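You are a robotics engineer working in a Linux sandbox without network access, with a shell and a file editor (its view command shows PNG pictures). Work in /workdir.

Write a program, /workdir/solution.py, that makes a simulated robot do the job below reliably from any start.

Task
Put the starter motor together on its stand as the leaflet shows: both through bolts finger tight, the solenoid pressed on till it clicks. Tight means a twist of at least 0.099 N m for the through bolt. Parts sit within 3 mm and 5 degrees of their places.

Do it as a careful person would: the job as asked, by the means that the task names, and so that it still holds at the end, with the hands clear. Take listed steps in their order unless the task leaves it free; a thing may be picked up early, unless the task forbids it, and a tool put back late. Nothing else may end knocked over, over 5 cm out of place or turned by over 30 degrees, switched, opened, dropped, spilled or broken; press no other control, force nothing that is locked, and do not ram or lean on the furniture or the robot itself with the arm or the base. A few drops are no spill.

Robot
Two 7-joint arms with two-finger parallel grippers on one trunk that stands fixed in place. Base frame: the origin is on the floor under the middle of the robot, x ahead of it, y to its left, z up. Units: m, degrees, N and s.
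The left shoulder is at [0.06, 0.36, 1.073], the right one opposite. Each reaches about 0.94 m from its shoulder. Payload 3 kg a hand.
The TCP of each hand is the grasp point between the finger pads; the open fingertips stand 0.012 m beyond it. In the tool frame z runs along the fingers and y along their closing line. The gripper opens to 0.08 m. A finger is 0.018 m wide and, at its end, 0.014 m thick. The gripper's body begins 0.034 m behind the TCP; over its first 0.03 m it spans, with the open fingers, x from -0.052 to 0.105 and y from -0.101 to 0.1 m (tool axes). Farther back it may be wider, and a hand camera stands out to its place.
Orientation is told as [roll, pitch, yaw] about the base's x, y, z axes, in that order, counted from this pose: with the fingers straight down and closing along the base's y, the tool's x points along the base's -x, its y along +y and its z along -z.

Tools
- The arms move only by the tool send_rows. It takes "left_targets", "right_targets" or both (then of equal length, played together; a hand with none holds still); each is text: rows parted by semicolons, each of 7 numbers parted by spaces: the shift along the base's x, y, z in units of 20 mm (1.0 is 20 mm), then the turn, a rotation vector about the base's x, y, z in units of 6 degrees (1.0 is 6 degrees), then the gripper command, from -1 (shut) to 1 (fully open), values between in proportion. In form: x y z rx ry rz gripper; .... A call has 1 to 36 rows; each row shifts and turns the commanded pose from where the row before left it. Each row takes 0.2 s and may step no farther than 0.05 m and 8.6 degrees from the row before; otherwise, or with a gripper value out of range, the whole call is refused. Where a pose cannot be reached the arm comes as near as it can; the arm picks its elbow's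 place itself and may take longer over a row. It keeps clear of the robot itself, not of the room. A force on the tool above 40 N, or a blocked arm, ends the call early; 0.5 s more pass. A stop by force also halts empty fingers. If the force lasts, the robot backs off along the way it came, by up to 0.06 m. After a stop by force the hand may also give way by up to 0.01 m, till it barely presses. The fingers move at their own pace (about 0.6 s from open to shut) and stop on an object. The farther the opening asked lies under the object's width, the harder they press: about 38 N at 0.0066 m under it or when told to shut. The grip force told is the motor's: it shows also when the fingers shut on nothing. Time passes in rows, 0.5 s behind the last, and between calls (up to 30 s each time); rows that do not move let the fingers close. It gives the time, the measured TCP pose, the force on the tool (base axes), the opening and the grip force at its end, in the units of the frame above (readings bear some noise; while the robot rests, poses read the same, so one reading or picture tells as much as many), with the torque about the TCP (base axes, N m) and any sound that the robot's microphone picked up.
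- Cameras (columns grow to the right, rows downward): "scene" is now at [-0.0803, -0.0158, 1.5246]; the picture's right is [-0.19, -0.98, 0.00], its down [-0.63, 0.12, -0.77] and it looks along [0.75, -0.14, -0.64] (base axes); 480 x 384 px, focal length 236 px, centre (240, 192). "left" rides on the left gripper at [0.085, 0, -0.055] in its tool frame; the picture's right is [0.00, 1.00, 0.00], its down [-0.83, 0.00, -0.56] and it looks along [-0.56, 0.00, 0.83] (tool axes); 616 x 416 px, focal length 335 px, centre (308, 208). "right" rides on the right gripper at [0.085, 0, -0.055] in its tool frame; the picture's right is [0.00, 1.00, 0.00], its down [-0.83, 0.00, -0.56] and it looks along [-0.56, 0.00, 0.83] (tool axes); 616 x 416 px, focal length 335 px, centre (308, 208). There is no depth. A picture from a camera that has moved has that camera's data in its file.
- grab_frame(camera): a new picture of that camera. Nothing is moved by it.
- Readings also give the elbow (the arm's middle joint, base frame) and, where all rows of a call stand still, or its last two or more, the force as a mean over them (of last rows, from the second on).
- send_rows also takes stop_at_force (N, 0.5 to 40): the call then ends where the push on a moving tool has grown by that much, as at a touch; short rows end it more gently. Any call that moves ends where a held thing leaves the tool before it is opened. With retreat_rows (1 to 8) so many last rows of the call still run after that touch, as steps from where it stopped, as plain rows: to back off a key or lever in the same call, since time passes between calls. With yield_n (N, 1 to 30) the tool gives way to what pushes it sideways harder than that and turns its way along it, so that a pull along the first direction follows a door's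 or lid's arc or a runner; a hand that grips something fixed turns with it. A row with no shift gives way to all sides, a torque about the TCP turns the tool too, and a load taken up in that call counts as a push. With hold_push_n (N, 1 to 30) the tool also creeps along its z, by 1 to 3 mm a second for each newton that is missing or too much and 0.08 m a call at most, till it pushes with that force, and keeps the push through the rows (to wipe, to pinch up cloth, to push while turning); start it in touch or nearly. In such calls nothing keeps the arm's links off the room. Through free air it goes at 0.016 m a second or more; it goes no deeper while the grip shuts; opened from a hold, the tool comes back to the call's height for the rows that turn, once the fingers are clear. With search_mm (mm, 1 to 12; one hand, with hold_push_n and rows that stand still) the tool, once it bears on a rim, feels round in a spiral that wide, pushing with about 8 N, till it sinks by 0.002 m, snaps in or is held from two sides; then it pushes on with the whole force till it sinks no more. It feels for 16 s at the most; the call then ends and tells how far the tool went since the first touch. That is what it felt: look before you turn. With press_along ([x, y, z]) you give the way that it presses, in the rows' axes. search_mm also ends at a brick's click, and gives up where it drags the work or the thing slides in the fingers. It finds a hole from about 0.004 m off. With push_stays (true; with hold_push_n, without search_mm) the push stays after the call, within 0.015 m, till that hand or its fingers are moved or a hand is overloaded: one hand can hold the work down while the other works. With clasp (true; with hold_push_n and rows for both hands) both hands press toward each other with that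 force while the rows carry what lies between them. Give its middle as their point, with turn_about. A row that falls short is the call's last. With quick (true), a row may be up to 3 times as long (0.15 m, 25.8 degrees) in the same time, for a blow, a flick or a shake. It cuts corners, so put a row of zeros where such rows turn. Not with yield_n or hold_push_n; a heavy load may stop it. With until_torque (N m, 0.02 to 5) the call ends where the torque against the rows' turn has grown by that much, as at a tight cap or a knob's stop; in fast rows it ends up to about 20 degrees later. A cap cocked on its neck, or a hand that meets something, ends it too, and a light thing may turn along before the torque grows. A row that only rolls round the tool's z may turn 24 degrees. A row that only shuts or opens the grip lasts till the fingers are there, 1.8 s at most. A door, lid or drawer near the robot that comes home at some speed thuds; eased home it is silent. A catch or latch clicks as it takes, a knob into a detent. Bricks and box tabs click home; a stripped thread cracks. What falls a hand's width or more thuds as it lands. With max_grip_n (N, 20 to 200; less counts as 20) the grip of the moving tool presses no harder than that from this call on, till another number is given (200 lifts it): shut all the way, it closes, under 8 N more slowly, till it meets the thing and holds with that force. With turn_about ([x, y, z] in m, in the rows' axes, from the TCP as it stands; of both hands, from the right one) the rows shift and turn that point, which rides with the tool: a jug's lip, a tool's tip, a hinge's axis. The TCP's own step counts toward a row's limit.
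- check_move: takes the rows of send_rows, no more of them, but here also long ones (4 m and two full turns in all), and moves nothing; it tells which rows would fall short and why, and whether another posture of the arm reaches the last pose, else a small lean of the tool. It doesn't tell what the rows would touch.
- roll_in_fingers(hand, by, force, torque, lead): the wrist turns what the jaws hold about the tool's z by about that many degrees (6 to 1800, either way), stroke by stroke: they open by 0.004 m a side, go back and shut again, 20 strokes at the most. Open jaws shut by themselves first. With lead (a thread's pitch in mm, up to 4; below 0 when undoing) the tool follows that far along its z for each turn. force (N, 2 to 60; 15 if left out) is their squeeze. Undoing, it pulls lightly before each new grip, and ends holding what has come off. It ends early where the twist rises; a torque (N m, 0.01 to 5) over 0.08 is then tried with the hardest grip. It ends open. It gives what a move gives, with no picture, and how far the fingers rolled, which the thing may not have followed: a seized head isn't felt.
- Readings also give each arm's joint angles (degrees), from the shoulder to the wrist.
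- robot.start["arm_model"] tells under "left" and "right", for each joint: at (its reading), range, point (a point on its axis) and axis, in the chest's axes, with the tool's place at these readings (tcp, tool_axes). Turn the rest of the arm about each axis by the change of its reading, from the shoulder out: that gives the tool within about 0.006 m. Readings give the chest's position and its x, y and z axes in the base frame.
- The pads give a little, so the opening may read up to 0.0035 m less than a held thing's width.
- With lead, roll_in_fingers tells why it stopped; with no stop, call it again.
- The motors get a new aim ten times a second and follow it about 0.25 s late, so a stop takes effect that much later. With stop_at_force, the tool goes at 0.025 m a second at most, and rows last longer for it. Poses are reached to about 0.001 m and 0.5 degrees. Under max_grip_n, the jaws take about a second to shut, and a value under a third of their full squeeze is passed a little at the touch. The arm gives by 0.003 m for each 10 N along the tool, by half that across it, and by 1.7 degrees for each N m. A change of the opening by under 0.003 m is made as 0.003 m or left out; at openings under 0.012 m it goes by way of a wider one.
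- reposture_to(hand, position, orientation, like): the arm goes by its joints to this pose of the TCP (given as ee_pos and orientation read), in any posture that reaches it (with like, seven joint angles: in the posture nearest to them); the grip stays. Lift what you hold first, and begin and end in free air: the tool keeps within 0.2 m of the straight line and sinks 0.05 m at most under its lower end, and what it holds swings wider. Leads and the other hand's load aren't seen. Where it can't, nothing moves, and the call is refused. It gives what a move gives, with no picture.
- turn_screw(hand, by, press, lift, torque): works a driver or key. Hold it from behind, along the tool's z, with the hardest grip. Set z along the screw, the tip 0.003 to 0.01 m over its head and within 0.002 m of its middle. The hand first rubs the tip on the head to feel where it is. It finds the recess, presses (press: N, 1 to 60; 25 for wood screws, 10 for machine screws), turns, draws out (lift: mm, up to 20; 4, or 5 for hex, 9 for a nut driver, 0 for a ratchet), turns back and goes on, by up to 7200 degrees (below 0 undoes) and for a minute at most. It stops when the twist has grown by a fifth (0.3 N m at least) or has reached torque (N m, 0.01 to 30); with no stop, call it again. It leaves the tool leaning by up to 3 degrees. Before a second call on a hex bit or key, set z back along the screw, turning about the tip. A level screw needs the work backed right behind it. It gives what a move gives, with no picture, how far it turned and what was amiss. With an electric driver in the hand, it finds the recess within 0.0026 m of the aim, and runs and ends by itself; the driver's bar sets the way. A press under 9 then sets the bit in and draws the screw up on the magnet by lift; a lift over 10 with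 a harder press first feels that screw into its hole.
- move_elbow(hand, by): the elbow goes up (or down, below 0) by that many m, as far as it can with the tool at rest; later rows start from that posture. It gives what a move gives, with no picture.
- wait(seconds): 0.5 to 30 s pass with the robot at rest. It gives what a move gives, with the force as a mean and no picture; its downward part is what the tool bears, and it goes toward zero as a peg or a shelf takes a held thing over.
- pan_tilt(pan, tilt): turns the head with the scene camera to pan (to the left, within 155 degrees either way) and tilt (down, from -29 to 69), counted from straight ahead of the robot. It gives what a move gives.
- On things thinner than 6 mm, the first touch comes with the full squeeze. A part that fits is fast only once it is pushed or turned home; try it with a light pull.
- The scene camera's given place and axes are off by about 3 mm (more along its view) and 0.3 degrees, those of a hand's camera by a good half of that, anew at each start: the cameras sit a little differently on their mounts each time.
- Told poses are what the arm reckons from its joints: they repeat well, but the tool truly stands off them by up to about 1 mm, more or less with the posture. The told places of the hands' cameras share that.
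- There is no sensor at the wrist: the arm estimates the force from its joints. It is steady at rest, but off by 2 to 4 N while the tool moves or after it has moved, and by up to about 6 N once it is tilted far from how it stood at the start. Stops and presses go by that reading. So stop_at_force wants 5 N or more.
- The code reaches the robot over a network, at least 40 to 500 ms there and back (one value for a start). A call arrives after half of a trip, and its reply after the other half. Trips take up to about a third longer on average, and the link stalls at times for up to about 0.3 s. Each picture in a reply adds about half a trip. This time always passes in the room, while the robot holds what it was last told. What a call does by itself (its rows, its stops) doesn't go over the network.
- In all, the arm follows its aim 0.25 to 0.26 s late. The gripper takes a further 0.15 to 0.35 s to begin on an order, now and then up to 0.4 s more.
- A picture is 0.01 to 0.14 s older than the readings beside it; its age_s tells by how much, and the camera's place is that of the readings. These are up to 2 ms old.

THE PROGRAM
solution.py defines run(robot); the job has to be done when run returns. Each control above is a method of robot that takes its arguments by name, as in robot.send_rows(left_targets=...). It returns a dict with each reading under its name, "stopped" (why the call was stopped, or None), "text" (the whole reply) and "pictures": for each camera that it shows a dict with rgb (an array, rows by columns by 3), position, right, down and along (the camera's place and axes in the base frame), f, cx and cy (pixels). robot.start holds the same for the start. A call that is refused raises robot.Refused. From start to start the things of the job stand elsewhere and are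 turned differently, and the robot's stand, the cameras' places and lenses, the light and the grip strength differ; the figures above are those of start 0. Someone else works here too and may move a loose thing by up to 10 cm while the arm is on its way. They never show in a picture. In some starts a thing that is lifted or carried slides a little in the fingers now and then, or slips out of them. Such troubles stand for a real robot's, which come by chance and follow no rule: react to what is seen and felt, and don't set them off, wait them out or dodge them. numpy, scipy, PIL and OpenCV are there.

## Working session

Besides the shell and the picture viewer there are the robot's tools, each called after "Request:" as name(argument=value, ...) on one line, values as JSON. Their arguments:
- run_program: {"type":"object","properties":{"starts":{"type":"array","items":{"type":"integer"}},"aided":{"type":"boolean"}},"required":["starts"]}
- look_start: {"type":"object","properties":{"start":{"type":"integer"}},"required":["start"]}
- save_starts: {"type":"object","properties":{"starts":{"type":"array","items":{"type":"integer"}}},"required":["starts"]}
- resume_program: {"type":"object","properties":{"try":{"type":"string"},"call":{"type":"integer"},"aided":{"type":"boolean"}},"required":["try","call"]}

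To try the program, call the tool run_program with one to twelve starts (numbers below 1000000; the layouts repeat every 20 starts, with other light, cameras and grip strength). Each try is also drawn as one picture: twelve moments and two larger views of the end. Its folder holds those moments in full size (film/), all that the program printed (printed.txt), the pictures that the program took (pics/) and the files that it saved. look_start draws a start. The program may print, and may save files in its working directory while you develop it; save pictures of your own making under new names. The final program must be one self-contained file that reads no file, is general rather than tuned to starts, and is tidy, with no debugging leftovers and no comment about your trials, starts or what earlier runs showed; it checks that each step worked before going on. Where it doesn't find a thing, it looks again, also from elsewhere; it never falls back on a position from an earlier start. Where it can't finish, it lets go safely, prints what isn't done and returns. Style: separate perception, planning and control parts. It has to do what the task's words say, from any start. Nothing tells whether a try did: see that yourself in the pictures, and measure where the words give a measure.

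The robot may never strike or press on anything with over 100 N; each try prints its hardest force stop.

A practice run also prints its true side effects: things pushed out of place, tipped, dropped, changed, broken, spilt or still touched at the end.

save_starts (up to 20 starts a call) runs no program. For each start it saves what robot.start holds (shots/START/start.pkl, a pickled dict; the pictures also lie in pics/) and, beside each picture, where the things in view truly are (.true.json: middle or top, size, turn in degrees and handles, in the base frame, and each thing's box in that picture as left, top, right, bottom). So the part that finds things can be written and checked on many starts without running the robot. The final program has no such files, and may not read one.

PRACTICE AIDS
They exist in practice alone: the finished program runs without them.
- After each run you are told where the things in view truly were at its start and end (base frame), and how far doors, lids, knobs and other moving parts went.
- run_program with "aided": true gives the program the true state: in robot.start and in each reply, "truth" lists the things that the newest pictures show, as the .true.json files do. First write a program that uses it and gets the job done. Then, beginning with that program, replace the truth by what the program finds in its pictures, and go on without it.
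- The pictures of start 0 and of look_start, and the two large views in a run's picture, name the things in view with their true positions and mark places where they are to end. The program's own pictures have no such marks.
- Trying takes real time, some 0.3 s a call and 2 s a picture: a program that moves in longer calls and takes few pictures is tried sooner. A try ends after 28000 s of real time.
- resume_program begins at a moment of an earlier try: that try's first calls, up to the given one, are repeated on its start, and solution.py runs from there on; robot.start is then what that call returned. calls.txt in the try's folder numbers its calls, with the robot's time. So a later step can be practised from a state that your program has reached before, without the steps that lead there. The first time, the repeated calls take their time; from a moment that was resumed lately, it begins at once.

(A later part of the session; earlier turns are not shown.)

```bash
cd /workdir; cat src/f_job.py; cat src/z_dev.py
```

```text
# =============================================================================
# The job
# =============================================================================

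TOUCH = 8.0
PRESS = 30.0
BOLT_TORQUE = 0.15
YAW_TOLERANCE = 3.0


class Unfinished(Exception):
    """The job cannot be taken any further."""


@dataclass
class Load:
    """A part in a hand: the transfer that it is on, its pose in the tool frame, and where it rested before."""
    plan: Transfer
    held: Pose
    origin: Pose = None

    def tool_for(self, pose):
        return pose @ self.held.inverse()


class Job:
    def __init__(self, robot):
        self.link = Link(robot)
        self.hands = [Hand(self.link, side) for side in ("left", "right")]
        self.bench = Bench()
        self.load = None
        self.unfound = set()
        self.failed_grips = []
        self.straightened = []
        self.bolts_tight = False

    # ---- Moving about -------------------------------------------------------

    def travel(self, hand, goal):
        """Takes a hand, with what it carries, to the goal clear of everything known."""
        points = hand_points(max(hand.opening, hand.jaws))
        part = self.load.plan.part if self.load and self.load.plan.hand is hand else None
        if part:
            points = np.concatenate([points, self.load.held.apply(part.shape.skin)])
        route = plan_route(hand.aim, goal, hand.shoulder, points, Obstacles(self.bench, part), bool(part))
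        route = dev_drop(self, hand, part, route)  #DEV
        if hand.glide(*route, step=0.025 if part else 0.04):
            raise Setback("the hand was stopped on its way")

    def reach(self, hand, goal):
        """Travels to a goal that has to be met."""
        for _ in range(2):
            self.travel(hand, goal)
            if hand.stands_at(goal, 4 * MM):
                return
        raise Setback("the arm does not reach")

    def lift_clear(self, hand, height):
        """Takes an empty hand straight up toward a height and opens it on its next move."""
        if hand.aim.p[2] < height - 0.03:
            hand.glide(hand.aim.raised(min(height - hand.aim.p[2], 0.12)), settle=0)
        hand.jaws = FULL_OPENING

    def park(self, hand):
        rest = Pose([0.5, 0.45 * np.sign(hand.shoulder[1]), 1.05], TOOL_DOWN)
        if np.linalg.norm(hand.aim.p - rest.p) > 0.02:
            self.lift_clear(hand, rest.p[2])
            self.travel(hand, rest)

    def make_room(self, hand):
        self.park(self.hands[hand is self.hands[0]])

    def nearest_hand(self, place):
        return min(self.hands, key=lambda hand: flat_distance(hand.shoulder, place))

    # ---- Looking ------------------------------------------------------------

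    def look_from(self, tool, hand=None):
        hand = hand or min(self.hands, key=lambda option: stretch(option.shoulder, tool))
        self.make_room(hand)
        self.lift_clear(hand, tool.p[2])
        self.travel(hand, tool)
        return hand.look()

    def close_views(self, place, distance, turns, hand=None):
        hand, obstacles = hand or self.nearest_hand(place), Obstacles(self.bench)
        return [self.look_from(close_lookout(place, distance, hand, turn, obstacles), hand) for turn in turns]

    def find_stand(self):
        space = grid(([1, 0, 0], 0.22, 0.012), ([0, 1, 0], 0.45, 0.012), (UP, 0.1, 0.02)) + [0.7, -0.1, 0.82]
        views = []
        for wide in (False, True):
            views += [self.look_from(tool) for tool in stand_lookouts(wide)]
            fit = find_housing(space, views)
            dev_found(self.bench.housing, fit)  #DEV
            if fit:
                self.bench.housing.pose = fit.pose
                return
        raise Unfinished("the nose housing was not found")

    def inspect(self, part, place):
        """Looks closely at a place from three sides; returns whether the part lies there."""
        return self.bench.identify(part, place, self.close_views(place, 0.13, (-60, 0, 60)))

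    def inspect_seat(self, part):
        place = self.bench.seat(part).p + UP * part.shape.height
        return self.bench.search_seat(part, self.close_views(place, 0.09, (-50, 0, 50)))

    def survey(self, wanted):
        """Looks over the bench for the wanted parts, if they are missing, and for any that have newly gone."""
        bench = self.bench
        if not set(bench.missing()) - (self.unfound - set(wanted)):
            return
        for wide in (False, True):
            if bench.missing():
                views = [self.look_from(tool) for tool in bench_lookouts(bench, wide)]
                bench.audit(views)
                bench.search(views)
            for part in bench.missing():
                if part.astray or wide:
                    any(self.inspect(part, place) for place in bench.likely_places(part, views))
        for part in wanted:
            if part.astray and not part.pose:
                self.inspect_seat(part)
        hopeless, self.unfound = self.unfound & set(wanted), set(bench.missing())
        if hopeless & self.unfound:
            raise Unfinished(f"a {wanted[0].name} is nowhere to be found")

    def measure_yaw(self, part, hand):
        """Measures from above how a standing part is turned; returns whether it was seen."""
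        views = self.close_views(part.pose.apply(UP * part.shape.height), 0.06, (-40, 40), hand)
        return self.bench.remeasure(part, views, 5 * MM, (3.0, 3.0, 0.5, 0.0, 0.0, 5.0), any_yaw=True)

    # ---- Taking and putting -------------------------------------------------

    def choose(self, parts):
        """The most promising transfer that the arms can follow and whose grip has not failed before."""
        for plan in plan_steps(parts, self.bench, self.hands):
            if any(plan.grips_like(failed) for failed in self.failed_grips):
                continue
            self.make_room(plan.hand)
            if plan.onward:
                self.park(plan.hand)
            if all(leg.hand.can_follow(*leg.outline()) for leg in (plan, plan.onward) if leg):
                dev_plan(plan)  #DEV
                return plan
        raise Unfinished(f"no hand can get at the {parts[0].name}")

    def approach(self, plan):
        """Brings the hand over the part and makes sure that nothing there has been moved; gives the plan fitted to it."""
        part, hand, bench, before = plan.part, plan.hand, self.bench, plan.part.pose
        overview = lookout(bench, 0.63, (part.middle[1] + bench.housing.pose.p[1]) / 2)
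        if bench.audit([self.look_from(overview, hand if stretch(hand.shoulder, overview) < ARM_REACH else None)]):
            raise Setback("something has been moved")
        standing = part.pose.tilt < STANDING_TILT
        if part.keyed and standing and not part.installed:
            self.measure_yaw(part, hand)
        hover = plan.pick.shifted(plan.back * HOVER)
        self.make_room(hand)
        self.lift_clear(hand, hover.p[2])
        self.reach(hand, hover)
        views = [hand.look()]
        tilt = 1.0 if part.rack and standing else 0.0
        if not bench.remeasure(part, views, 8 * MM, (3.0, 3.0, 0.4, tilt, tilt, 0.0 if standing else 3.0)):
            part.lose()
        if bench.audit(views) or not part.pose:
            raise Setback("something has been moved")
        return plan.following(before, part.pose)

    def close_on(self, plan):
        """Brings the open fingers round the part and closes them; gives the part's pose in the tool frame."""
        part, hand, start = plan.part, plan.hand, plan.hand.aim
        hand.set_jaws(plan.width + JAW_MARGIN)
        if not hand.feel(plan.pick.shifted(plan.back * 0.03), TOUCH):
            hand.feel(plan.pick, TOUCH)
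        arrived = hand.stands_at(plan.pick, 2.5 * MM)
        if arrived:
            hand.set_jaws(0.0)
        dev_note("grip", dev_mm(hand.pose.p - plan.pick.p), dev_mm(plan.width), hand.opening, hand.reading("gripper_force"), hand.force)  #DEV
        if not arrived or abs(hand.opening - plan.width) > 3.5 * MM:
            self.failed_grips.append(plan)
            hand.set_jaws(max(plan.width, hand.opening * arrived) + JAW_MARGIN)
            hand.feel(start, 2 * TOUCH)
            raise Setback("the jaws did not close on it" if arrived else "the fingers met something on their way in")
        held = hand.pose.inverse() @ part.pose
        if part.shape is BOLT:
            held = held @ upright((0, 0, 0), wrap(bearing(held.R[1]) - 90.0, BOLT.period))
        return held

    def pick(self, plan):
        part, hand = plan.part, plan.hand
        try:
            self.load = Load(plan, self.close_on(plan), part.pose)
        except Setback:
            part.lose()
            raise
        if hand.feel(hand.aim.shifted(plan.back * (part.rack + 0.006)), 2 * TOUCH):
            raise Setback("it does not come free")

    def check_load(self):
        if self.load.plan.hand.opening < self.load.plan.width / 2:
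            raise Dropped("the fingers are empty")

    def hand_over(self, plan):
        """Passes the held part to the other hand; gives that hand's transfer."""
        part, giver, taker = plan.part, plan.hand, plan.onward.hand
        self.reach(giver, plan.place)
        part.pose = expected = plan.place @ self.load.held
        self.reach(taker, plan.onward.pick.shifted(plan.onward.back * STANDOFF))
        self.check_load()
        views = [giver.look(), taker.look()]
        fit = measure_loose(part.shape, expected, views)
        dev_fit("meeting", part, fit, views[0], expected); dev_fit("meeting", part, fit, views[1], expected)  #DEV
        if fit.support < 0.3:
            raise Setback("it sits askew in the fingers")
        part.pose, self.load.held = fit.pose, giver.pose.inverse() @ fit.pose
        onward = plan.onward.following(expected, part.pose)
        self.load = Load(onward, self.close_on(onward))
        giver.set_jaws(giver.opening + RELEASE_MARGIN)
        giver.feel(giver.aim.advanced(-STANDOFF), 2 * TOUCH)
        self.park(giver)
        return onward

    def let_go(self, back):
        """Opens the fingers and draws the hand back in the direction given."""
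        hand, self.load = self.load.plan.hand, None
        hand.set_jaws(hand.opening + RELEASE_MARGIN)
        hand.glide(hand.aim.shifted(back * HOVER), step=0.02)

    def put_down(self, tool, back=UP):
        """Lowers the held part till it rests, at about this tool pose; gives the place of its middle."""
        part, hand, held = self.load.plan.part, self.load.plan.hand, self.load.held
        self.reach(hand, tool.shifted(back * (part.rack + 0.015)))
        self.check_load()
        hand.feel(tool.shifted(back * -0.008), TOUCH)
        dev_note("put down", dev_mm(hand.pose.p - tool.p), hand.force)  #DEV
        middle = (hand.pose @ held).apply(part.shape.middle)
        part.lose()
        self.let_go(-hand.aim.R[:, 2])
        return middle

    def put_back(self):
        """Returns the held part to where it was taken from, or lays it on the table if it came from the other hand."""
        load, bench = self.load, self.bench
        part, hand = load.plan.part, load.plan.hand
        self.make_room(hand)
        if load.origin:
            self.put_down(load.tool_for(load.origin), load.plan.back)
            return
        part.pose, obstacles = hand.pose @ load.held, Obstacles(bench, part)
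        spots = free_spots(part, bench, obstacles, hand.pose.p, bench.housing.pose.p)
        for plan in plan_set_downs([replace(load.plan, pick=hand.pose)], spots, obstacles, 90.0 * bool(part.rack), 90.0):
            self.put_down(plan.place)

    def recover(self, setback):
        """Gets both hands empty and free after a setback."""
        if self.load and not isinstance(setback, Dropped):
            with suppress(Setback):
                self.put_back()
        if self.load:
            part, hand = self.load.plan.part, self.load.plan.hand
            with suppress(Setback):
                self.check_load()
                hand.feel(hand.aim.raised(self.bench.table - hand.aim.p[2]), TOUCH)
            part.lose()
            self.let_go(UP)

    # ---- Seating ------------------------------------------------------------

    def sight_load(self):
        """Measures how the part sits in the fingers; returns the view."""
        load, part = self.load, self.load.plan.part
        self.check_load()
        view = load.plan.hand.look()
        fit = measure_held(part, load.held, view)
        dev_fit("held", part, fit, view, view.tool @ load.held)  #DEV
        if fit.support < 0.38:
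            raise Setback("it sits askew in the fingers")
        part.pose, load.held = fit.pose, view.tool.inverse() @ fit.pose
        return view

    def aim_at_seat(self, plan):
        """The pose in which the held part is to end, from the part and its base as they are seen now."""
        part, bench = plan.part, self.bench
        bench.remeasure(part.base, [self.sight_load()], 4 * MM, (2.0, 2.0, 0.7, 0.2, 0.2, 1.0))
        seat = bench.seat(part)
        seat = upright(seat.p, part.pose.yaw + (wrap(seat.yaw - part.pose.yaw, part.shape.period) if part.keyed else 0.0))
        tool = self.load.tool_for(seat.raised(part.short))
        if Obstacles(bench, part).clearances(tool.apply(hand_points(part.width))).min() < -1.5 * MM:
            raise Setback("it has slid too far in the fingers")
        return seat

    def lower(self, plan):
        """Brings the held part down to where it is let go; returns the pose of its seat."""
        load, hand, part = self.load, plan.hand, plan.part
        self.reach(hand, plan.place.raised(rise_over_seat(part)))
        for _ in range(3):
            seat = self.aim_at_seat(plan)
            mouth = seat.raised(part.entry + 0.004)
            for _ in range(3):
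                hand.glide(load.tool_for(mouth), step=0.015)
                self.sight_load()
                if np.linalg.norm(part.pose.p - mouth.p) < 0.8 * MM:
                    break
            goal = load.tool_for(seat.raised(part.short))
            touched = hand.feel(goal.raised(0.0 if part.short else -0.006), TOUCH)
            dev_note("down", touched, dev_mm(hand.pose.p - goal.p), hand.force, hand.opening)  #DEV
            dev_truth(self, part)  #DEV
            if touched != bool(part.short) and abs(hand.pose.p[2] - goal.p[2]) < 2.0 * MM:
                return seat
            hand.look()  #DEV
            hand.feel(goal.raised(rise_over_seat(part)), 2 * TOUCH)
        raise Setback("it does not go into its seat")

    def check_installed(self, part, seat, hand):
        """Makes sure that a part that has been let go lies in its seat and is turned as in the leaflet."""
        part.pose = seat
        if not self.bench.check_seat(part, seat, [hand.look()]):
            part.lose()
            self.inspect_seat(part)
        dev_truth(self, part)  #DEV
        if not part.installed:
            raise Setback("it is not in its seat")
        can_be_turned = part.keyed and not part.short and not self.link.heard("snap") and self.straightened.count(part) < 2
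        if can_be_turned and self.measure_yaw(part, hand):
            if abs(wrap(part.pose.yaw - self.bench.housing.pose.yaw, part.shape.period)) > YAW_TOLERANCE:
                self.straightened.append(part)
                part.installed = False
                raise Setback("it is not turned as in the leaflet")

    def carry_out(self, plan):
        plan = self.approach(plan)
        self.pick(plan)
        if plan.onward:
            plan = self.hand_over(plan)
        if plan.aside:
            self.inspect(plan.part, self.put_down(plan.place))
        else:
            seat = plan.part.pose = self.lower(plan)
            self.let_go(UP)
            self.check_installed(plan.part, seat, plan.hand)

    @contextmanager
    def attempt(self, part):
        """Work on a part that may fail and be taken up again."""
        dev_note("=====", part.name, self.link.readings["time_s"])  #DEV
        try:
            yield
        except Setback as setback:
            print(f"{part.name}: {setback}; trying again.")
            dev_setback(self, part)  #DEV
            self.recover(setback)

    def install(self, parts):
        """Puts in parts of one kind, in any order."""
        for _ in range(10 + 3 * len(parts)):
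            with self.attempt(parts[0]):
                self.survey(parts)
                at_hand = [part for part in parts if part.pose and not part.installed]
                if at_hand:
                    self.carry_out(self.choose(at_hand))
            if all(part.installed for part in parts):
                return
        raise Unfinished(f"the {parts[0].name} could not be put in")

    def press_on(self, part):
        """Presses a part that sits on its seat down till it clicks."""
        for _ in range(4):
            if not part.installed:
                self.install([part])
            if self.link.heard("snap"):
                return
            with self.attempt(part):
                plan = self.approach(self.choose([part]))
                self.close_on(plan)
                for _ in range(2):
                    if not self.link.heard("snap"):
                        plan.hand.press_down(PRESS)
                plan.hand.set_jaws(plan.width + RELEASE_MARGIN)
                plan.hand.glide(plan.hand.aim.raised(HOVER), step=0.02)
                dev_truth(self, part)  #DEV
        if not self.link.heard("snap"):
            raise Unfinished(f"the {part.name} does not click")

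    # ---- The through bolts --------------------------------------------------

    def turn_bolt(self, bolt):
        """Turns a bolt some way in, a little only once its head nears the ear; gives (stood tight, angle turned)."""
        hand, bench = self.nearest_hand(bolt.pose.p), self.bench
        heading = bearing(bolt.pose.p - hand.shoulder)
        self.make_room(hand)
        hand.jaws = 0.05
        self.reach(hand, top_grip(bolt, bolt.pose, heading, 0.0).raised(0.04))
        views = [hand.look()]
        bench.remeasure(bolt.base, views, 4 * MM, (2.0, 2.0, 0.7, 0.2, 0.2, 2.0))
        seat = bench.seat(bolt)
        fit = measure_head(seat, views, bench.blockers(bolt, seat, views))
        dev_fit("head", bolt, fit, views[0], seat.raised(-THREAD_TRAVEL))  #DEV
        if fit.support < GOOD_FIT:
            raise Setback("its head is not seen")
        bolt.pose = upright(fit.pose.apply(UP * BOLT_HEAD) - UP * BOLT_HEAD)
        travel_left = bolt.pose.p[2] - seat.p[2] + THREAD_TRAVEL
        grip = top_grip(bolt, bolt.pose, heading, 0.0)
        hand.set_jaws(bolt.width + JAW_MARGIN)
        hand.feel(grip, TOUCH)
        result = False, 0.0
        if hand.stands_at(grip, 2.5 * MM):
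            result = hand.roll(np.clip((travel_left - 0.6 * MM) / THREAD_PITCH * 360, 180, 900), BOLT_TORQUE)
        hand.glide(hand.aim.raised(0.04))
        dev_truth(self, bolt, bolt.base)  #DEV
        return result

    def tighten(self, bolts):
        """Screws the bolts down by turns, so that the end cover stays level, till both stand tight."""
        tight_in_a_row = 0
        for bolt in bolts * 12:
            tight = False
            with self.attempt(bolt):
                tight, angle = self.turn_bolt(bolt)
            tight_in_a_row = 0 if not tight else tight_in_a_row + 1 if abs(angle) < 45 else 1
            if tight_in_a_row == len(bolts):
                self.bolts_tight = True
                return
        raise Unfinished("the through bolts do not get tight")

    # ---- The whole job ------------------------------------------------------

    def assemble(self):
        if not DEV_RESUME: self.find_stand()  #DEV
        #FINAL self.find_stand()
        for shape, parts in groupby(self.bench.parts, key=lambda part: part.shape):
            parts = list(parts)
            if all(part.installed for part in parts) and shape not in (BOLT, SOLENOID): continue  #DEV
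            dev_snap(self)  #DEV
            self.install(parts)
            if shape is BOLT:
                dev_snap(self)  #DEV
                if DEV_SKIP: self.bolts_tight = True; continue  #DEV
                self.tighten(parts)
            if shape is SOLENOID:
                self.press_on(parts[0])

    def left_undone(self):
        undone = [f"{part.name} not in place" for part in self.bench.parts if not part.installed]
        undone += ["through bolts not tight"] * (not self.bolts_tight)
        return undone + ["solenoid not clicked home"] * (not self.link.heard("snap"))

    def clear_hands(self):
        with suppress(Setback):
            self.recover(None)
        for hand in self.hands:
            with suppress(Setback):
                self.park(hand)


def run(robot):
    job = Job(robot)
    try:
        job.assemble()
    except (Unfinished, Setback, robot.Refused) as trouble:
        print(f"Stopped: {trouble}.")
    job.clear_hands()
    undone = job.left_undone()
    print(f"Not done: {', '.join(undone)}." if undone else "The starter motor is assembled.")


import pickle, time, traceback
DEV = dict(log=[], n=0, truth={}, ims=[], snaps={}, T=[])
_out = open('out.txt', 'w')
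_print = print
def print(*a): _print(*a, file=_out, flush=True)
def dev_note(*a): print(*a)
def dev_cand(*a): pass
def dev_mm(v): return (np.asarray(v) * 1e3).round(1)
def dev_found(part, fit): print('  found', part.name, fit and (dev_mm(fit.pose.p), round(fit.pose.yaw, 1), round(fit.support, 2)))
def dev_view(hand, view, picture):
    DEV['log'].append(dict(side=hand.side, pic={k: cv2.imencode('.png', np.asarray(v))[1] if k == 'rgb' else v for k, v in picture.items() if k in ('rgb', 'f', 'cx', 'cy')}, tool=(view.tool.p, view.tool.R),
                           cam=(view.camera.p, view.camera.R), opening=view.opening, fits=[], truth=list(DEV.get('last', [])), call=DEV['n']))
    view.index = len(DEV['log']) - 1
def dev_fit(tag, part, fit, view, before):
    c = part.shape.middle if part.shape is not BOLT or tag == 'held' else UP * .13
    print('  fit', view.index, tag, part.name, 'moved', dev_mm(fit.pose.apply(c) - before.apply(c)), rotation_vector(fit.pose.R @ before.R.T).round(1),
          'sup %.2f/%d' % (fit.support, fit.points), 'at', dev_mm(fit.pose.p), 'yaw %.1f' % fit.pose.yaw)
    DEV['log'][view.index]['fits'].append(dict(tag=tag, name=part.name, pose=(fit.pose.p, fit.pose.R), before=(before.p, before.R), support=fit.support))
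def dev_truth(job, *parts, everywhere=False):
    for t in DEV.get('last', []):
        if t['name'] in [p.name for p in parts] and (everywhere or flat_distance(t['centre'], (.77, -.13)) < .07): print('  TRUTH', t['name'], t['centre'], t['foot_top_z'], 'yaw', t['yaw'], 'tilt', t['tilt'])
def dev_setback(job, part):
    print('SETBACK at call', DEV['n'], [(h.side, dev_mm(h.pose.p), h.opening) for h in job.hands]); dev_truth(job, part, everywhere=True)
_call = Link.call
def _logged(self, control, **a):
    r = _call(self, control, **a)
    ex = [l for l in r['text'].split('\n') if l.split(':')[0] not in self.robot.start and 'joints allow' not in l and 'mean force' not in l and 'as much as was asked' not in l and 'stops so far' not in l]
    if ex: print('   TEXT', ex)
    DEV['last'] = r.get('truth', [])
    return r
Link.call = _logged
class Counted:
    def __init__(self, robot): self._r = robot; self.start = robot.start; self.Refused = robot.Refused
    def __getattr__(self, name):
        def f(**a):
            DEV['n'] += 1
            return getattr(self._r, name)(**a)
        return f
def dev_snap(job):
    P = lambda p: None if p is None else (p.p, p.R); b = job.bench
    DEV['snaps'][DEV['n']] = dict(parts=[(P(p.pose), p.installed, p.rack) for p in (b.housing, *b.parts)], racks=[(r.pose.p, r.shape.height) for r in b.racks],
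        clear=b.clear_table, hands=[(P(h.aim), h.jaws, list(h.mounts), list(h.camera_offsets)) for h in job.hands])
    print('SNAP at call', DEV['n'], 'real %.0f' % (time.time() - DEV['t0']))
_init = Job.__init__
def _resumed(job, robot):
    import base64
    S, call, model = pickle.loads(base64.b64decode(DEV_RESUME))
    robot.start = dict(robot.start, arm_model=model); robot.start['pictures'] = dict.fromkeys(('left', 'right'))
    told = Hand.told_tool; Hand.told_tool = lambda *a: None
    _init(job, robot); Hand.told_tool = told; b = job.bench
    for p, (pose, inst, rack) in zip((b.housing, *b.parts), S['parts']): p.pose, p.installed, p.rack = pose and Pose(*pose), inst, rack
    b.racks = [Part('rack', rack_shape(h), pose=upright(p), installed=True) for p, h in S['racks']]
    for h, (aim, jaws, mounts, offs) in zip(job.hands, S['hands']): h.aim, h.jaws, h.mounts, h.camera_offsets = Pose(*aim), jaws, mounts, offs
    DEV['n'] = call; b.clear_table = S.get('clear', b.clear_table)
def dev_plan(plan):
    for p in (plan, plan.onward):
        if p: print('plan', p.part.name, 'tilt %.0f' % p.part.pose.tilt, p.hand.side, 'pick', dev_mm(p.pick.p), p.pick.R[:, 2].round(2), 'swing %.0f' % swing(p.hand.shoulder, p.pick), 'w', dev_mm(p.width),
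                    'place', dev_mm(p.place.p), p.place.R[:, 2].round(2), 'swing %.0f' % swing(p.hand.shoulder, p.place), 'cost %.0f' % p.cost, 'ASIDE' * p.aside, 'ONWARD' * bool(p.onward), 'real %.0f' % (time.time() - DEV['t0']))
def dev_drop(job, hand, part, route):
    if not part or not DEV_DROPS: return route
    if 'rng' not in DEV:
        DEV['rng'] = np.random.default_rng(int(abs(job.link.robot.start['left_ee_pos'][0]) * 1e4) + DEV_SEED)
        DEV['todrop'] = [job.bench.parts[i] for i in DEV['rng'].permutation(15)[:DEV_DROPS]] if isinstance(DEV_DROPS, int) else [p for p in job.bench.parts if p.name in DEV_DROPS]
        print('WILL DROP', [p.name for p in DEV['todrop']])
    if part not in DEV['todrop'] or job.load.plan.aside or job.load.plan.onward or not job.load.origin: return route
    DEV['todrop'].remove(part); rng = DEV['rng']
    pts = [hand.aim] + route; L = np.cumsum([np.linalg.norm(b.p - a.p) for a, b in zip(pts, pts[1:])]); d = rng.uniform(.15, 1.) * L[-1]
    i = int(np.searchsorted(L, d)); way = route[:i] + [between(pts[i], pts[i + 1], 1 - (L[i] - d) / (L[i] - (L[i - 1] if i else 0)))]
    rows = hand.rows_through(way, .025, 7.5); k = max(len(rows) - 3, 0)
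    hand.send(rows[:k]); hand.jaws = min(part.width + .03, .08)
    try: hand.send(rows[k:] + [np.zeros(6)] * 3)
    except Dropped: pass
    print('FORCED DROP', part.name, 'at', dev_mm((hand.pose @ job.load.held).p), 'share %.2f' % (d / L[-1]))
    hand.glide(hand.aim.raised(.04)); hand.set_jaws(0.)
    raise Dropped('forced')
DEV_DROPS = 0
DEV_SEED = 0
DEV_RESUME = None
DEV_SKIP = False
_run = run
def run(robot):
    DEV['t0'] = time.time()
    if DEV_RESUME: Job.__init__ = _resumed
    try: _run(Counted(robot))
    except Exception: print(traceback.format_exc())
    pickle.dump(DEV['log'], open('log.pkl', 'wb')); pickle.dump(DEV['snaps'], open('snaps.pkl', 'wb'))
    print('END real %.0f' % (time.time() - DEV['t0']), 'calls', DEV['n'], 'views', len(DEV['log']))
```

```bash
cd /workdir; cat src/a_geometry.py src/b_tparts.py src/e_control.py
```

```text
"""Assembles the starter motor on its stand, in the order of the leaflet.

The file has five parts: geometry, part models, perception, planning and
control, followed by the job that ties them together. Lengths are in metres
and angles in degrees, except that the part drawings are in millimetres.
"""
from contextlib import contextmanager, suppress
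from dataclasses import dataclass, replace
from functools import cached_property
from itertools import groupby, product

import cv2
import numpy as np
from scipy.spatial.transform import Rotation

# =============================================================================
# Geometry
# =============================================================================

MM = 0.001
UP = np.array([0.0, 0.0, 1.0])
TOOL_DOWN = np.diag([-1.0, 1.0, -1.0])


def rotation(vector):
    """Rotation matrix of a rotation vector given in degrees."""
    return Rotation.from_rotvec(np.asarray(vector, float), degrees=True).as_matrix()


def rotation_vector(matrix):
    return Rotation.from_matrix(matrix).as_rotvec(degrees=True)


def about_z(angle):
    return rotation(UP * angle)


def unit(vector):
    return vector / np.maximum(np.linalg.norm(vector, axis=-1, keepdims=True), 1e-12)


def wrap(angle, period=360.0):
    return (angle + period / 2) % period - period / 2


def bearing(vector):
    return float(np.degrees(np.arctan2(vector[1], vector[0])))


def flat_distance(a, b):
    return float(np.hypot(a[0] - b[0], a[1] - b[1]))


def circle(radius, height, count):
    angles = 2 * np.pi * np.arange(count) / count
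    return np.stack([radius * np.cos(angles), radius * np.sin(angles), np.full(count, height)], -1)


def aligning(a, b):
    """The smallest rotation that takes one unit vector to another."""
    return rotation(unit(np.cross(a, b)) * np.degrees(np.arccos(np.clip(np.dot(a, b), -1.0, 1.0))))


def tool_attitude(heading, lean):
    """Tool axes with the camera looking toward `heading` and the fingers leaning that way."""
    return about_z(heading) @ rotation([0.0, -lean, 0.0]) @ TOOL_DOWN


class Pose:
    """A rigid placement: origin `p` and axes `R`."""

    def __init__(self, p=(0.0, 0.0, 0.0), R=None):
        self.p = np.array(p, float)
        self.R = np.eye(3) if R is None else np.array(R, float)

    def __matmul__(self, other):
        return Pose(self.apply(other.p), self.R @ other.R)

    def inverse(self):
        return Pose(-self.p @ self.R, self.R.T)

    def apply(self, points):
        return np.asarray(points) @ self.R.T + self.p

    def local(self, points):
        return (np.asarray(points) - self.p) @ self.R

    def shifted(self, offset):
        return Pose(self.p + offset, self.R)

    def raised(self, height):
        return self.shifted(UP * height)

    def advanced(self, distance):
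        return self.shifted(self.R[:, 2] * distance)

    def turned(self, turn, pivot):
        """The pose after a rotation about a point; both are given in the base frame."""
        return Pose(pivot + turn @ (self.p - pivot), turn @ self.R)

    @property
    def yaw(self):
        return bearing([self.R[0, 0] + self.R[1, 1], self.R[1, 0] - self.R[0, 1]])

    @property
    def tilt(self):
        return float(np.degrees(np.arccos(np.clip(self.R[2, 2], -1.0, 1.0))))


def upright(p, yaw=0.0):
    return Pose(p, about_z(yaw))


MAIN_BORE = (0, 0, [(34, -30, SOFT), (34, 4), (31.7, 4), (30.5, 2.5), (30.5, -0.9), (22.9, -0.9), (20.8, -2.9),
                    (20.8, -30, SOFT)])
HOUSING_BORE = Shape(MAIN_BORE)
HOUSING = Shape(
    MAIN_BORE,
    (0, SOLENOID_OFFSET, [(26, -34, SOFT), (26, 4), (23.7, 4), (22.5, 2.5), (22.5, -1), (6, -1), (4.5, -2.6),
                          (4.5, -34, SOFT)]),
    *around(BOLT_CIRCLE, 2, [(8.5, -34, SOFT), (8.5, 4), (5.5, 4), (3.1, 1.8), (3.1, -34, SOFT)]), period=360)

LUGS = Shape(*[(x, y, [(0, -40), (13, -40), (13, -24), (0, -24)]) for x, y in ((47, 27), (-47, 27), (36, 18), (-36, 18))])

PINION = Shape((0, 0, [(12, 0, SOFT), (12, 14, SOFT), (18.3, 14), (19.8, 16), (19.8, 32.2), (18.3, 34), (13, 34),
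                       (13, 46), (8.7, 46), (6.4, 44), (6.4, 0)]))

RING = Shape((0, 0, [(30, 1), (30, 24.5), (22, 24.5, SOFT), (22, 4.8, SOFT), (8.2, 4.8), (6.5, 3.4), (6.5, 0)]))

CARRIER = Shape((0, 0, [(0, 0), (6, 0, SOFT), (6, 73, SOFT), (20.75, 73), (20.75, 77), (0, 77)]),
                *around(PIN_CIRCLE, 3, [(0, 77), (2.75, 77), (2.75, 88, SOFT), (1.3, 91), (0, 91)]), period=120)

PLANET = Shape((0, 0, [(8.8, 0), (8.8, 13), (3.05, 13), (3.05, 0, SOFT)]))

GEAR_COVER = Shape((0, 0, [(33.5, 0), (33.5, 10.3), (31.7, 10.3), (30.5, 8.6), (30.5, 6.5), (11, 6.5), (11, 18.5),
                           (8, 18.5), (6.3, 16.6), (6.3, 0, SOFT)]))

ARMATURE = Shape((0, 0, [(0, 0), (5.5, 0, SOFT), (5.5, 28, SOFT), (17, 28, SOFT), (21, 36, SOFT), (22.9, 38), (22.9, 70),
                         (21, 70, SOFT), (16, 77.5, SOFT), (12.7, 77.5), (12.7, 94), (4.5, 94), (4.5, 103.2),
                         (2.9, 105.5), (0, 105.5)]))

YOKE = Shape((0, 0, [(30, 1.6), (30, 67.6), (26.8, 68.2), (26.8, 0, SOFT)]))

BRUSH_HOLDER = Shape((0, 0, [(23.5, 0), (23.5, 4, SOFT), (30, 4), (30, 7), (23, 7), (23, 16), (13.5, 16),
                             (13.5, 0, SOFT)]),
                     lines=repeated(4, [(14.5, 5, 16.3), (22, 5, 16.3)], [(14.5, -5, 16.3), (22, -5, 16.3)]), period=90)

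END_COVER = Shape((0, 0, [(26.4, 0), (30, 0), (30, 20), (11, 20), (11, 28.7), (9, 30.5), (0, 30.5), (0, 15), (24.5, 15, SOFT),
                          (24.5, 2)]),
                  *around(BOLT_CIRCLE, 2, [(8.5, 7), (8.5, 23), (4.9, 23), (3.3, 21.3), (3.3, 7, SOFT)]), period=180)

HEAD_PROFILE = [(7.85, 124.1), (7.85, 125.8), *[(6.4, z, SOFT) for z in (125.8, 128, 130.5, 133, 135)], (0, 135)]
HEXAGON = repeated(6, [(-3.75, 6.5, 135), (3.75, 6.5, 135)], [(7.5, 0, 127), (7.5, 0, 134)])
BOLT = Shape((0, 0, [(0, 0), (1.5, 0, SOFT), (2.5, 1.2), (2.5, 18), (2.5, 124.1, SOFT), *HEAD_PROFILE]),
             lines=HEXAGON, period=60)
BOLT_HEAD_ONLY = Shape((0, 0, [(0, 124.1), *HEAD_PROFILE]), lines=HEXAGON, period=60)
BOLT_HEAD, BOLT_THREAD = 130 * MM, 18 * MM
THREAD_PITCH, THREAD_TRAVEL = 1.0 * MM, 5.1 * MM

PLUNGER = Shape((0, 0, [(0, 0), (3.5, 0, SOFT), (3.5, 15, SOFT), (10, 15), (10, 47.5), (8, 49.7), (0, 49.7)]))

SOLENOID = Shape((0, 0, [(12.3, 0), (21.8, 1.5), (21.8, 49), (20.9, 49, SOFT), (20.9, 59.4), (18, 63), (0, 63), (0, 36),
                         (10.5, 36, SOFT), (10.5, 2, SOFT)]),
                 *around(11, 2, [(0, 63), (5.6, 63, SOFT), (5.6, 66), (3.7, 66, SOFT), (3.7, 74.4), (0, 74.4)]), period=180)

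REVERSIBLE = (PLANET, YOKE)

# Colours as (warmth, hue, brightness) against the table's blue, with their tolerances.
TABLE_BLUE = ((0.0, 0.0, 0.0), (0.14, 0.08, 0.8))
STAND_RED = ((1.4, 0.36, -0.8), (0.45, 0.14, 0.9))
BRASS = ((1.2, -0.2, -0.5), (0.42, 0.11, 0.9))
BROWN = ((1.15, 0.02, -0.5), (0.35, 0.09, 0.8))
COPPER = ((1.45, 0.12, -0.8), (0.5, 0.12, 0.8))
CREAM = ((0.56, -0.05, 0.45), (0.2, 0.06, 0.45))
ALUMINIUM = ((0.46, 0.01, 0.1), (0.18, 0.06, 0.55))
BLACK = ((0.42, 0.03, -1.2), (0.32, 0.09, 0.6))
OLIVE = ((0.65, -0.1, -0.5), (0.28, 0.08, 0.5))

COLOURS = {HOUSING: [ALUMINIUM], PINION: [BLACK, ALUMINIUM], RING: [CREAM], CARRIER: [BLACK, ALUMINIUM],
           PLANET: [BRASS], GEAR_COVER: [BRASS], ARMATURE: [BLACK, COPPER, ALUMINIUM], YOKE: [BLACK],
           BRUSH_HOLDER: [BROWN, BRASS], END_COVER: [ALUMINIUM], BOLT: [BRASS, OLIVE], PLUNGER: [ALUMINIUM],
           SOLENOID: [BLACK, OLIVE, BRASS, COPPER]}


# The stand's two plates and the housing's lugs in the housing's frame: middle, half sizes and top.
STAND_PLATES = MM * np.array([[0, 0, 69, 96, -76], [0, -16, 57, 80, -40], [0, 27, 60, 11, -28]])
TABLE_UNDER_HOUSING = 87 * MM
RACK_FLOOR = 5 * MM
STANDING_TILT = 10.0


def rack_shape(depth):
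    """The piece of wooden rack round a part that stands so deep in it."""
    return Shape((0, 0, [(0, -RACK_FLOOR / MM), (30, -RACK_FLOOR / MM), (30, depth / MM), (0, depth / MM)]))


@dataclass(eq=False)
class Part:
    """One piece of the motor: how it is gripped, where it belongs and where it is.

    `width` is what the jaws close on and `tips` the height on the part of the
    fingers' lowest point. `seat` is the place of its foot in the frame of its
    `base`, and `entry` the height over that place at which it first meets
    anything. A part that the fingers cannot follow into its bore is let go
    `short` of its seat. A `keyed` part has to be turned as in the leaflet. A
    part that cannot stand on its own is kept so deep in a `rack`. A part is
    `astray` once it has left its place unseen and may lie any way up.
    """
    name: str
    shape: Shape
    width: float = 0.0
    tips: float = 0.0
    base: "Part" = None
    seat: tuple = (0.0, 0.0, 0.0)
    entry: float = 0.0
    short: float = 0.0
    keyed: bool = False
    rack: float = 0.0
    pose: Pose = None
    installed: bool = False
    astray: bool = False

    @property
    def middle(self):
        return self.pose.apply(self.shape.middle)

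    def lose(self):
        self.pose, self.installed, self.astray = None, False, True


def leaflet():
    """The housing and the parts that go on it, in the leaflet's order."""
    def part(name, shape, base, width, tips, seat, entry, short=0.0, rack=0.0, keyed=False):
        return Part(name, shape, MM * width, MM * tips, base, MM * np.array(seat, float), MM * entry, MM * short,
                    keyed, MM * rack)

    housing = Part("nose housing", HOUSING, installed=True)
    pinion = part("pinion drive", PINION, housing, 26, 39.5, (0, 0, -48), 52, short=14)
    ring = part("ring gear", RING, housing, 60, 11, (0, 0, -1), 5)
    carrier = part("planet carrier", CARRIER, ring, 41.5, 71.5, (0, 0, -68.2), 93, short=22.5, rack=30, keyed=True)
    planets = [part("planet gear", PLANET, carrier, 17, 8, (x, y, 77), 16, short=9) for x, y, _ in around(PIN_CIRCLE, 3, ())]
    gear_cover = part("gear cover", GEAR_COVER, ring, 22, 11.3, (0, 0, 21), 5)
    armature = part("armature", ARMATURE, gear_cover, 25.4, 79.5, (0, 0, -9.7), 29, rack=30)
    yoke = part("field yoke", YOKE, gear_cover, 60, 54, (0, 0, 5.3), 90)
    brushes = part("brush holder", BRUSH_HOLDER, yoke, 46, 8.5, (0, 0, 64.4), 26, keyed=True)
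    end_cover = part("end cover", END_COVER, brushes, 22, 21.5, (0, 0, 7), 18, keyed=True)
    bolts = [part("through bolt", BOLT, end_cover, 13, 127, (x, 0, -96), 120, short=2, rack=15) for x in (BOLT_CIRCLE, -BOLT_CIRCLE)]
    plunger = part("solenoid plunger", PLUNGER, housing, 20, 32, (0, SOLENOID_OFFSET, -17), 22, rack=15)
    solenoid = part("solenoid", SOLENOID, housing, 42, 42, (0, SOLENOID_OFFSET, -1), 37, keyed=True)
    return housing, [pinion, ring, carrier, *planets, gear_cover, armature, yoke, brushes, end_cover, *bolts,
                     plunger, solenoid]


# =============================================================================
# Control
# =============================================================================

MAX_ROWS = 36


class Setback(Exception):
    """A step went wrong in a way that a fresh attempt may mend."""


class Dropped(Setback):
    """The held part has left the fingers."""


class Link:
    """The robot, its newest readings and the sounds that it has heard."""

    def __init__(self, robot):
        self.robot = robot
        self.readings = robot.start
        self.sounds = []

    def call(self, control, **arguments):
        self.readings = getattr(self.robot, control)(**arguments)
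        self.sounds += [line for line in self.readings["text"].splitlines() if line.startswith("heard")]
        return self.readings

    def heard(self, sound):
        return any(sound in line for line in self.sounds)


class Hand:
    """One arm with its gripper and its camera."""

    def __init__(self, link, side):
        self.link, self.side = link, side
        model = link.readings["arm_model"][side]
        self.shoulder = np.add(model["point"][0], link.readings["chest position"])
        self.aim = self.pose
        self.jaws = self.opening
        self.mounts = []
        self.camera_offsets = []
        self.told_tool(link.readings["pictures"][side])

    def reading(self, name):
        return self.link.readings[f"{self.side}_{name}"]

    @property
    def pose(self):
        turn = Rotation.from_euler("xyz", self.reading("orientation"), degrees=True).as_matrix()
        return Pose(self.reading("ee_pos"), turn @ TOOL_DOWN)

    @property
    def opening(self):
        return self.reading("grip_width")

    @property
    def force(self):
        return np.array(self.reading("wrist_force"))

    def stands_at(self, tool, tolerance):
        return np.linalg.norm(self.pose.p - tool.p) < tolerance and np.linalg.norm(rotation_vector(self.pose.R @ tool.R.T)) < 3.0

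    def told_tool(self, picture):
        """The tool's pose at the time of a picture; the arm may have crept since its last reading."""
        axes = Rotation.from_matrix(np.array([picture[k] for k in ("right", "down", "along")]).T).as_matrix()
        tool = Pose(picture["position"], axes) @ CAMERA.inverse()
        self.camera_offsets.append(tool.p - self.pose.p)
        return tool.shifted(-np.median(self.camera_offsets[-15:], axis=0))

    def picture(self):
        return self.link.robot.grab_frame(camera=self.side)["pictures"][self.side]

    def look(self):
        picture = self.picture()
        tool = self.told_tool(picture)
        if self.opening > FULL_OPENING - 0.0005 and sum(misfit < 0.3 for *_, misfit in self.mounts) < 5:
            shift, roll, misfit = calibrate_mount(picture, self.opening)
            self.mounts.append((*shift, roll, misfit))
        mounts = np.array(self.mounts or [np.zeros(5)])
        mount = np.median(mounts[mounts[:, 4] <= max(0.3, mounts[:, 4].min())], axis=0)
        view = View(picture, tool @ mounted_camera(mount[:3], mount[3]), tool, self.opening)
        dev_view(self, view, picture)  #DEV
        return view

    def rows_through(self, goals, step, turn_step):
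        rows = []
        for start, goal in zip((self.aim, *goals), goals):
            shift, turn = goal.p - start.p, rotation_vector(goal.R @ start.R.T)
            count = int(np.ceil(max(np.linalg.norm(shift) / step, np.linalg.norm(turn) / turn_step, 1)))
            rows += [np.concatenate([shift / 0.02, turn / 6.0]) / count] * count
        return rows

    def text(self, rows):
        grip = np.clip(2 * self.jaws / FULL_OPENING - 1, -1, 1)
        return "; ".join(" ".join(f"{value:.4f}" for value in (*row, grip)) for row in rows)

    def send(self, rows, **options):
        """Plays the rows; returns why they were stopped, or None."""
        for first in range(0, len(rows), MAX_ROWS):
            batch = rows[first:first + MAX_ROWS]
            start = self.aim
            stopped = self.link.call("send_rows", **{f"{self.side}_targets": self.text(batch)}, **options)["stopped"]
            for row in batch:
                self.aim = Pose(self.aim.p + 0.02 * row[:3], rotation(6.0 * row[3:]) @ self.aim.R)
            if stopped and "on the row's line" in stopped:
                line = unit(self.aim.p - start.p)
                self.aim = Pose(start.p + line * ((self.pose.p - start.p) @ line), self.aim.R)
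            elif stopped:
                self.aim = self.pose
            if stopped and "left the tool" in stopped:
                raise Dropped("it slipped out of the fingers")
            if stopped:
                return stopped
        return None

    def can_follow(self, *goals):
        """Whether the arm could take the tool through the poses; nothing moves."""
        reply = self.link.robot.check_move(**{f"{self.side}_targets": self.text(self.rows_through(goals, 1.0, 180.0))})
        dev_note("   check", self.side, reply["text"][:200])  #DEV
        return "fall short" not in reply["text"]

    def move(self, *goals, step=0.04, settle=0, **options):
        """Moves the tool through the poses on straight lines; returns why it was stopped, or None."""
        return self.send(self.rows_through(goals, step, min(8.0, 300 * step)) + [np.zeros(6)] * settle, **options)

    def glide(self, *goals, settle=3, **options):
        """A move through free air, after which the aim is trimmed to where the tool has come to rest."""
        stopped = self.move(*goals, settle=settle, **options)
        miss = np.linalg.norm(self.pose.p - self.aim.p)
        dev_note("glide", self.side, dev_mm(self.pose.p - self.aim.p), rotation_vector(self.pose.R @ self.aim.R.T).round(1), stopped or "")  #DEV
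        self.aim = between(self.aim, self.pose, 0.4 if miss < 2.5 * MM else 1.0)
        return stopped

    def feel(self, goal, force):
        """Moves slowly toward the goal; returns whether something was touched on the way."""
        return self.move(goal, step=0.004, stop_at_force=force) is not None

    def set_jaws(self, opening):
        self.jaws = min(opening, FULL_OPENING)
        return self.send([np.zeros(6)])

    def press_down(self, force):
        self.send([np.zeros(6)] * 12, hold_push_n=force, press_along=[0, 0, -1])
        self.aim = self.pose

    def roll(self, angle, torque):
        """Turns what lies between the jaws clockwise; returns whether the torque was reached, and the angle rolled."""
        reply = self.link.call("roll_in_fingers", hand=self.side, by=float(angle), force=15, torque=torque,
                               lead=THREAD_PITCH / MM)
        self.aim, self.jaws = self.pose, self.opening
        dev_note("rolled", angle, reply["stopped"], reply["time_s"], {k: v for k, v in reply.items() if "roll" in k})  #DEV
        return "rose to the torque" in (reply["stopped"] or ""), reply.get("fingers rolled", angle)
```

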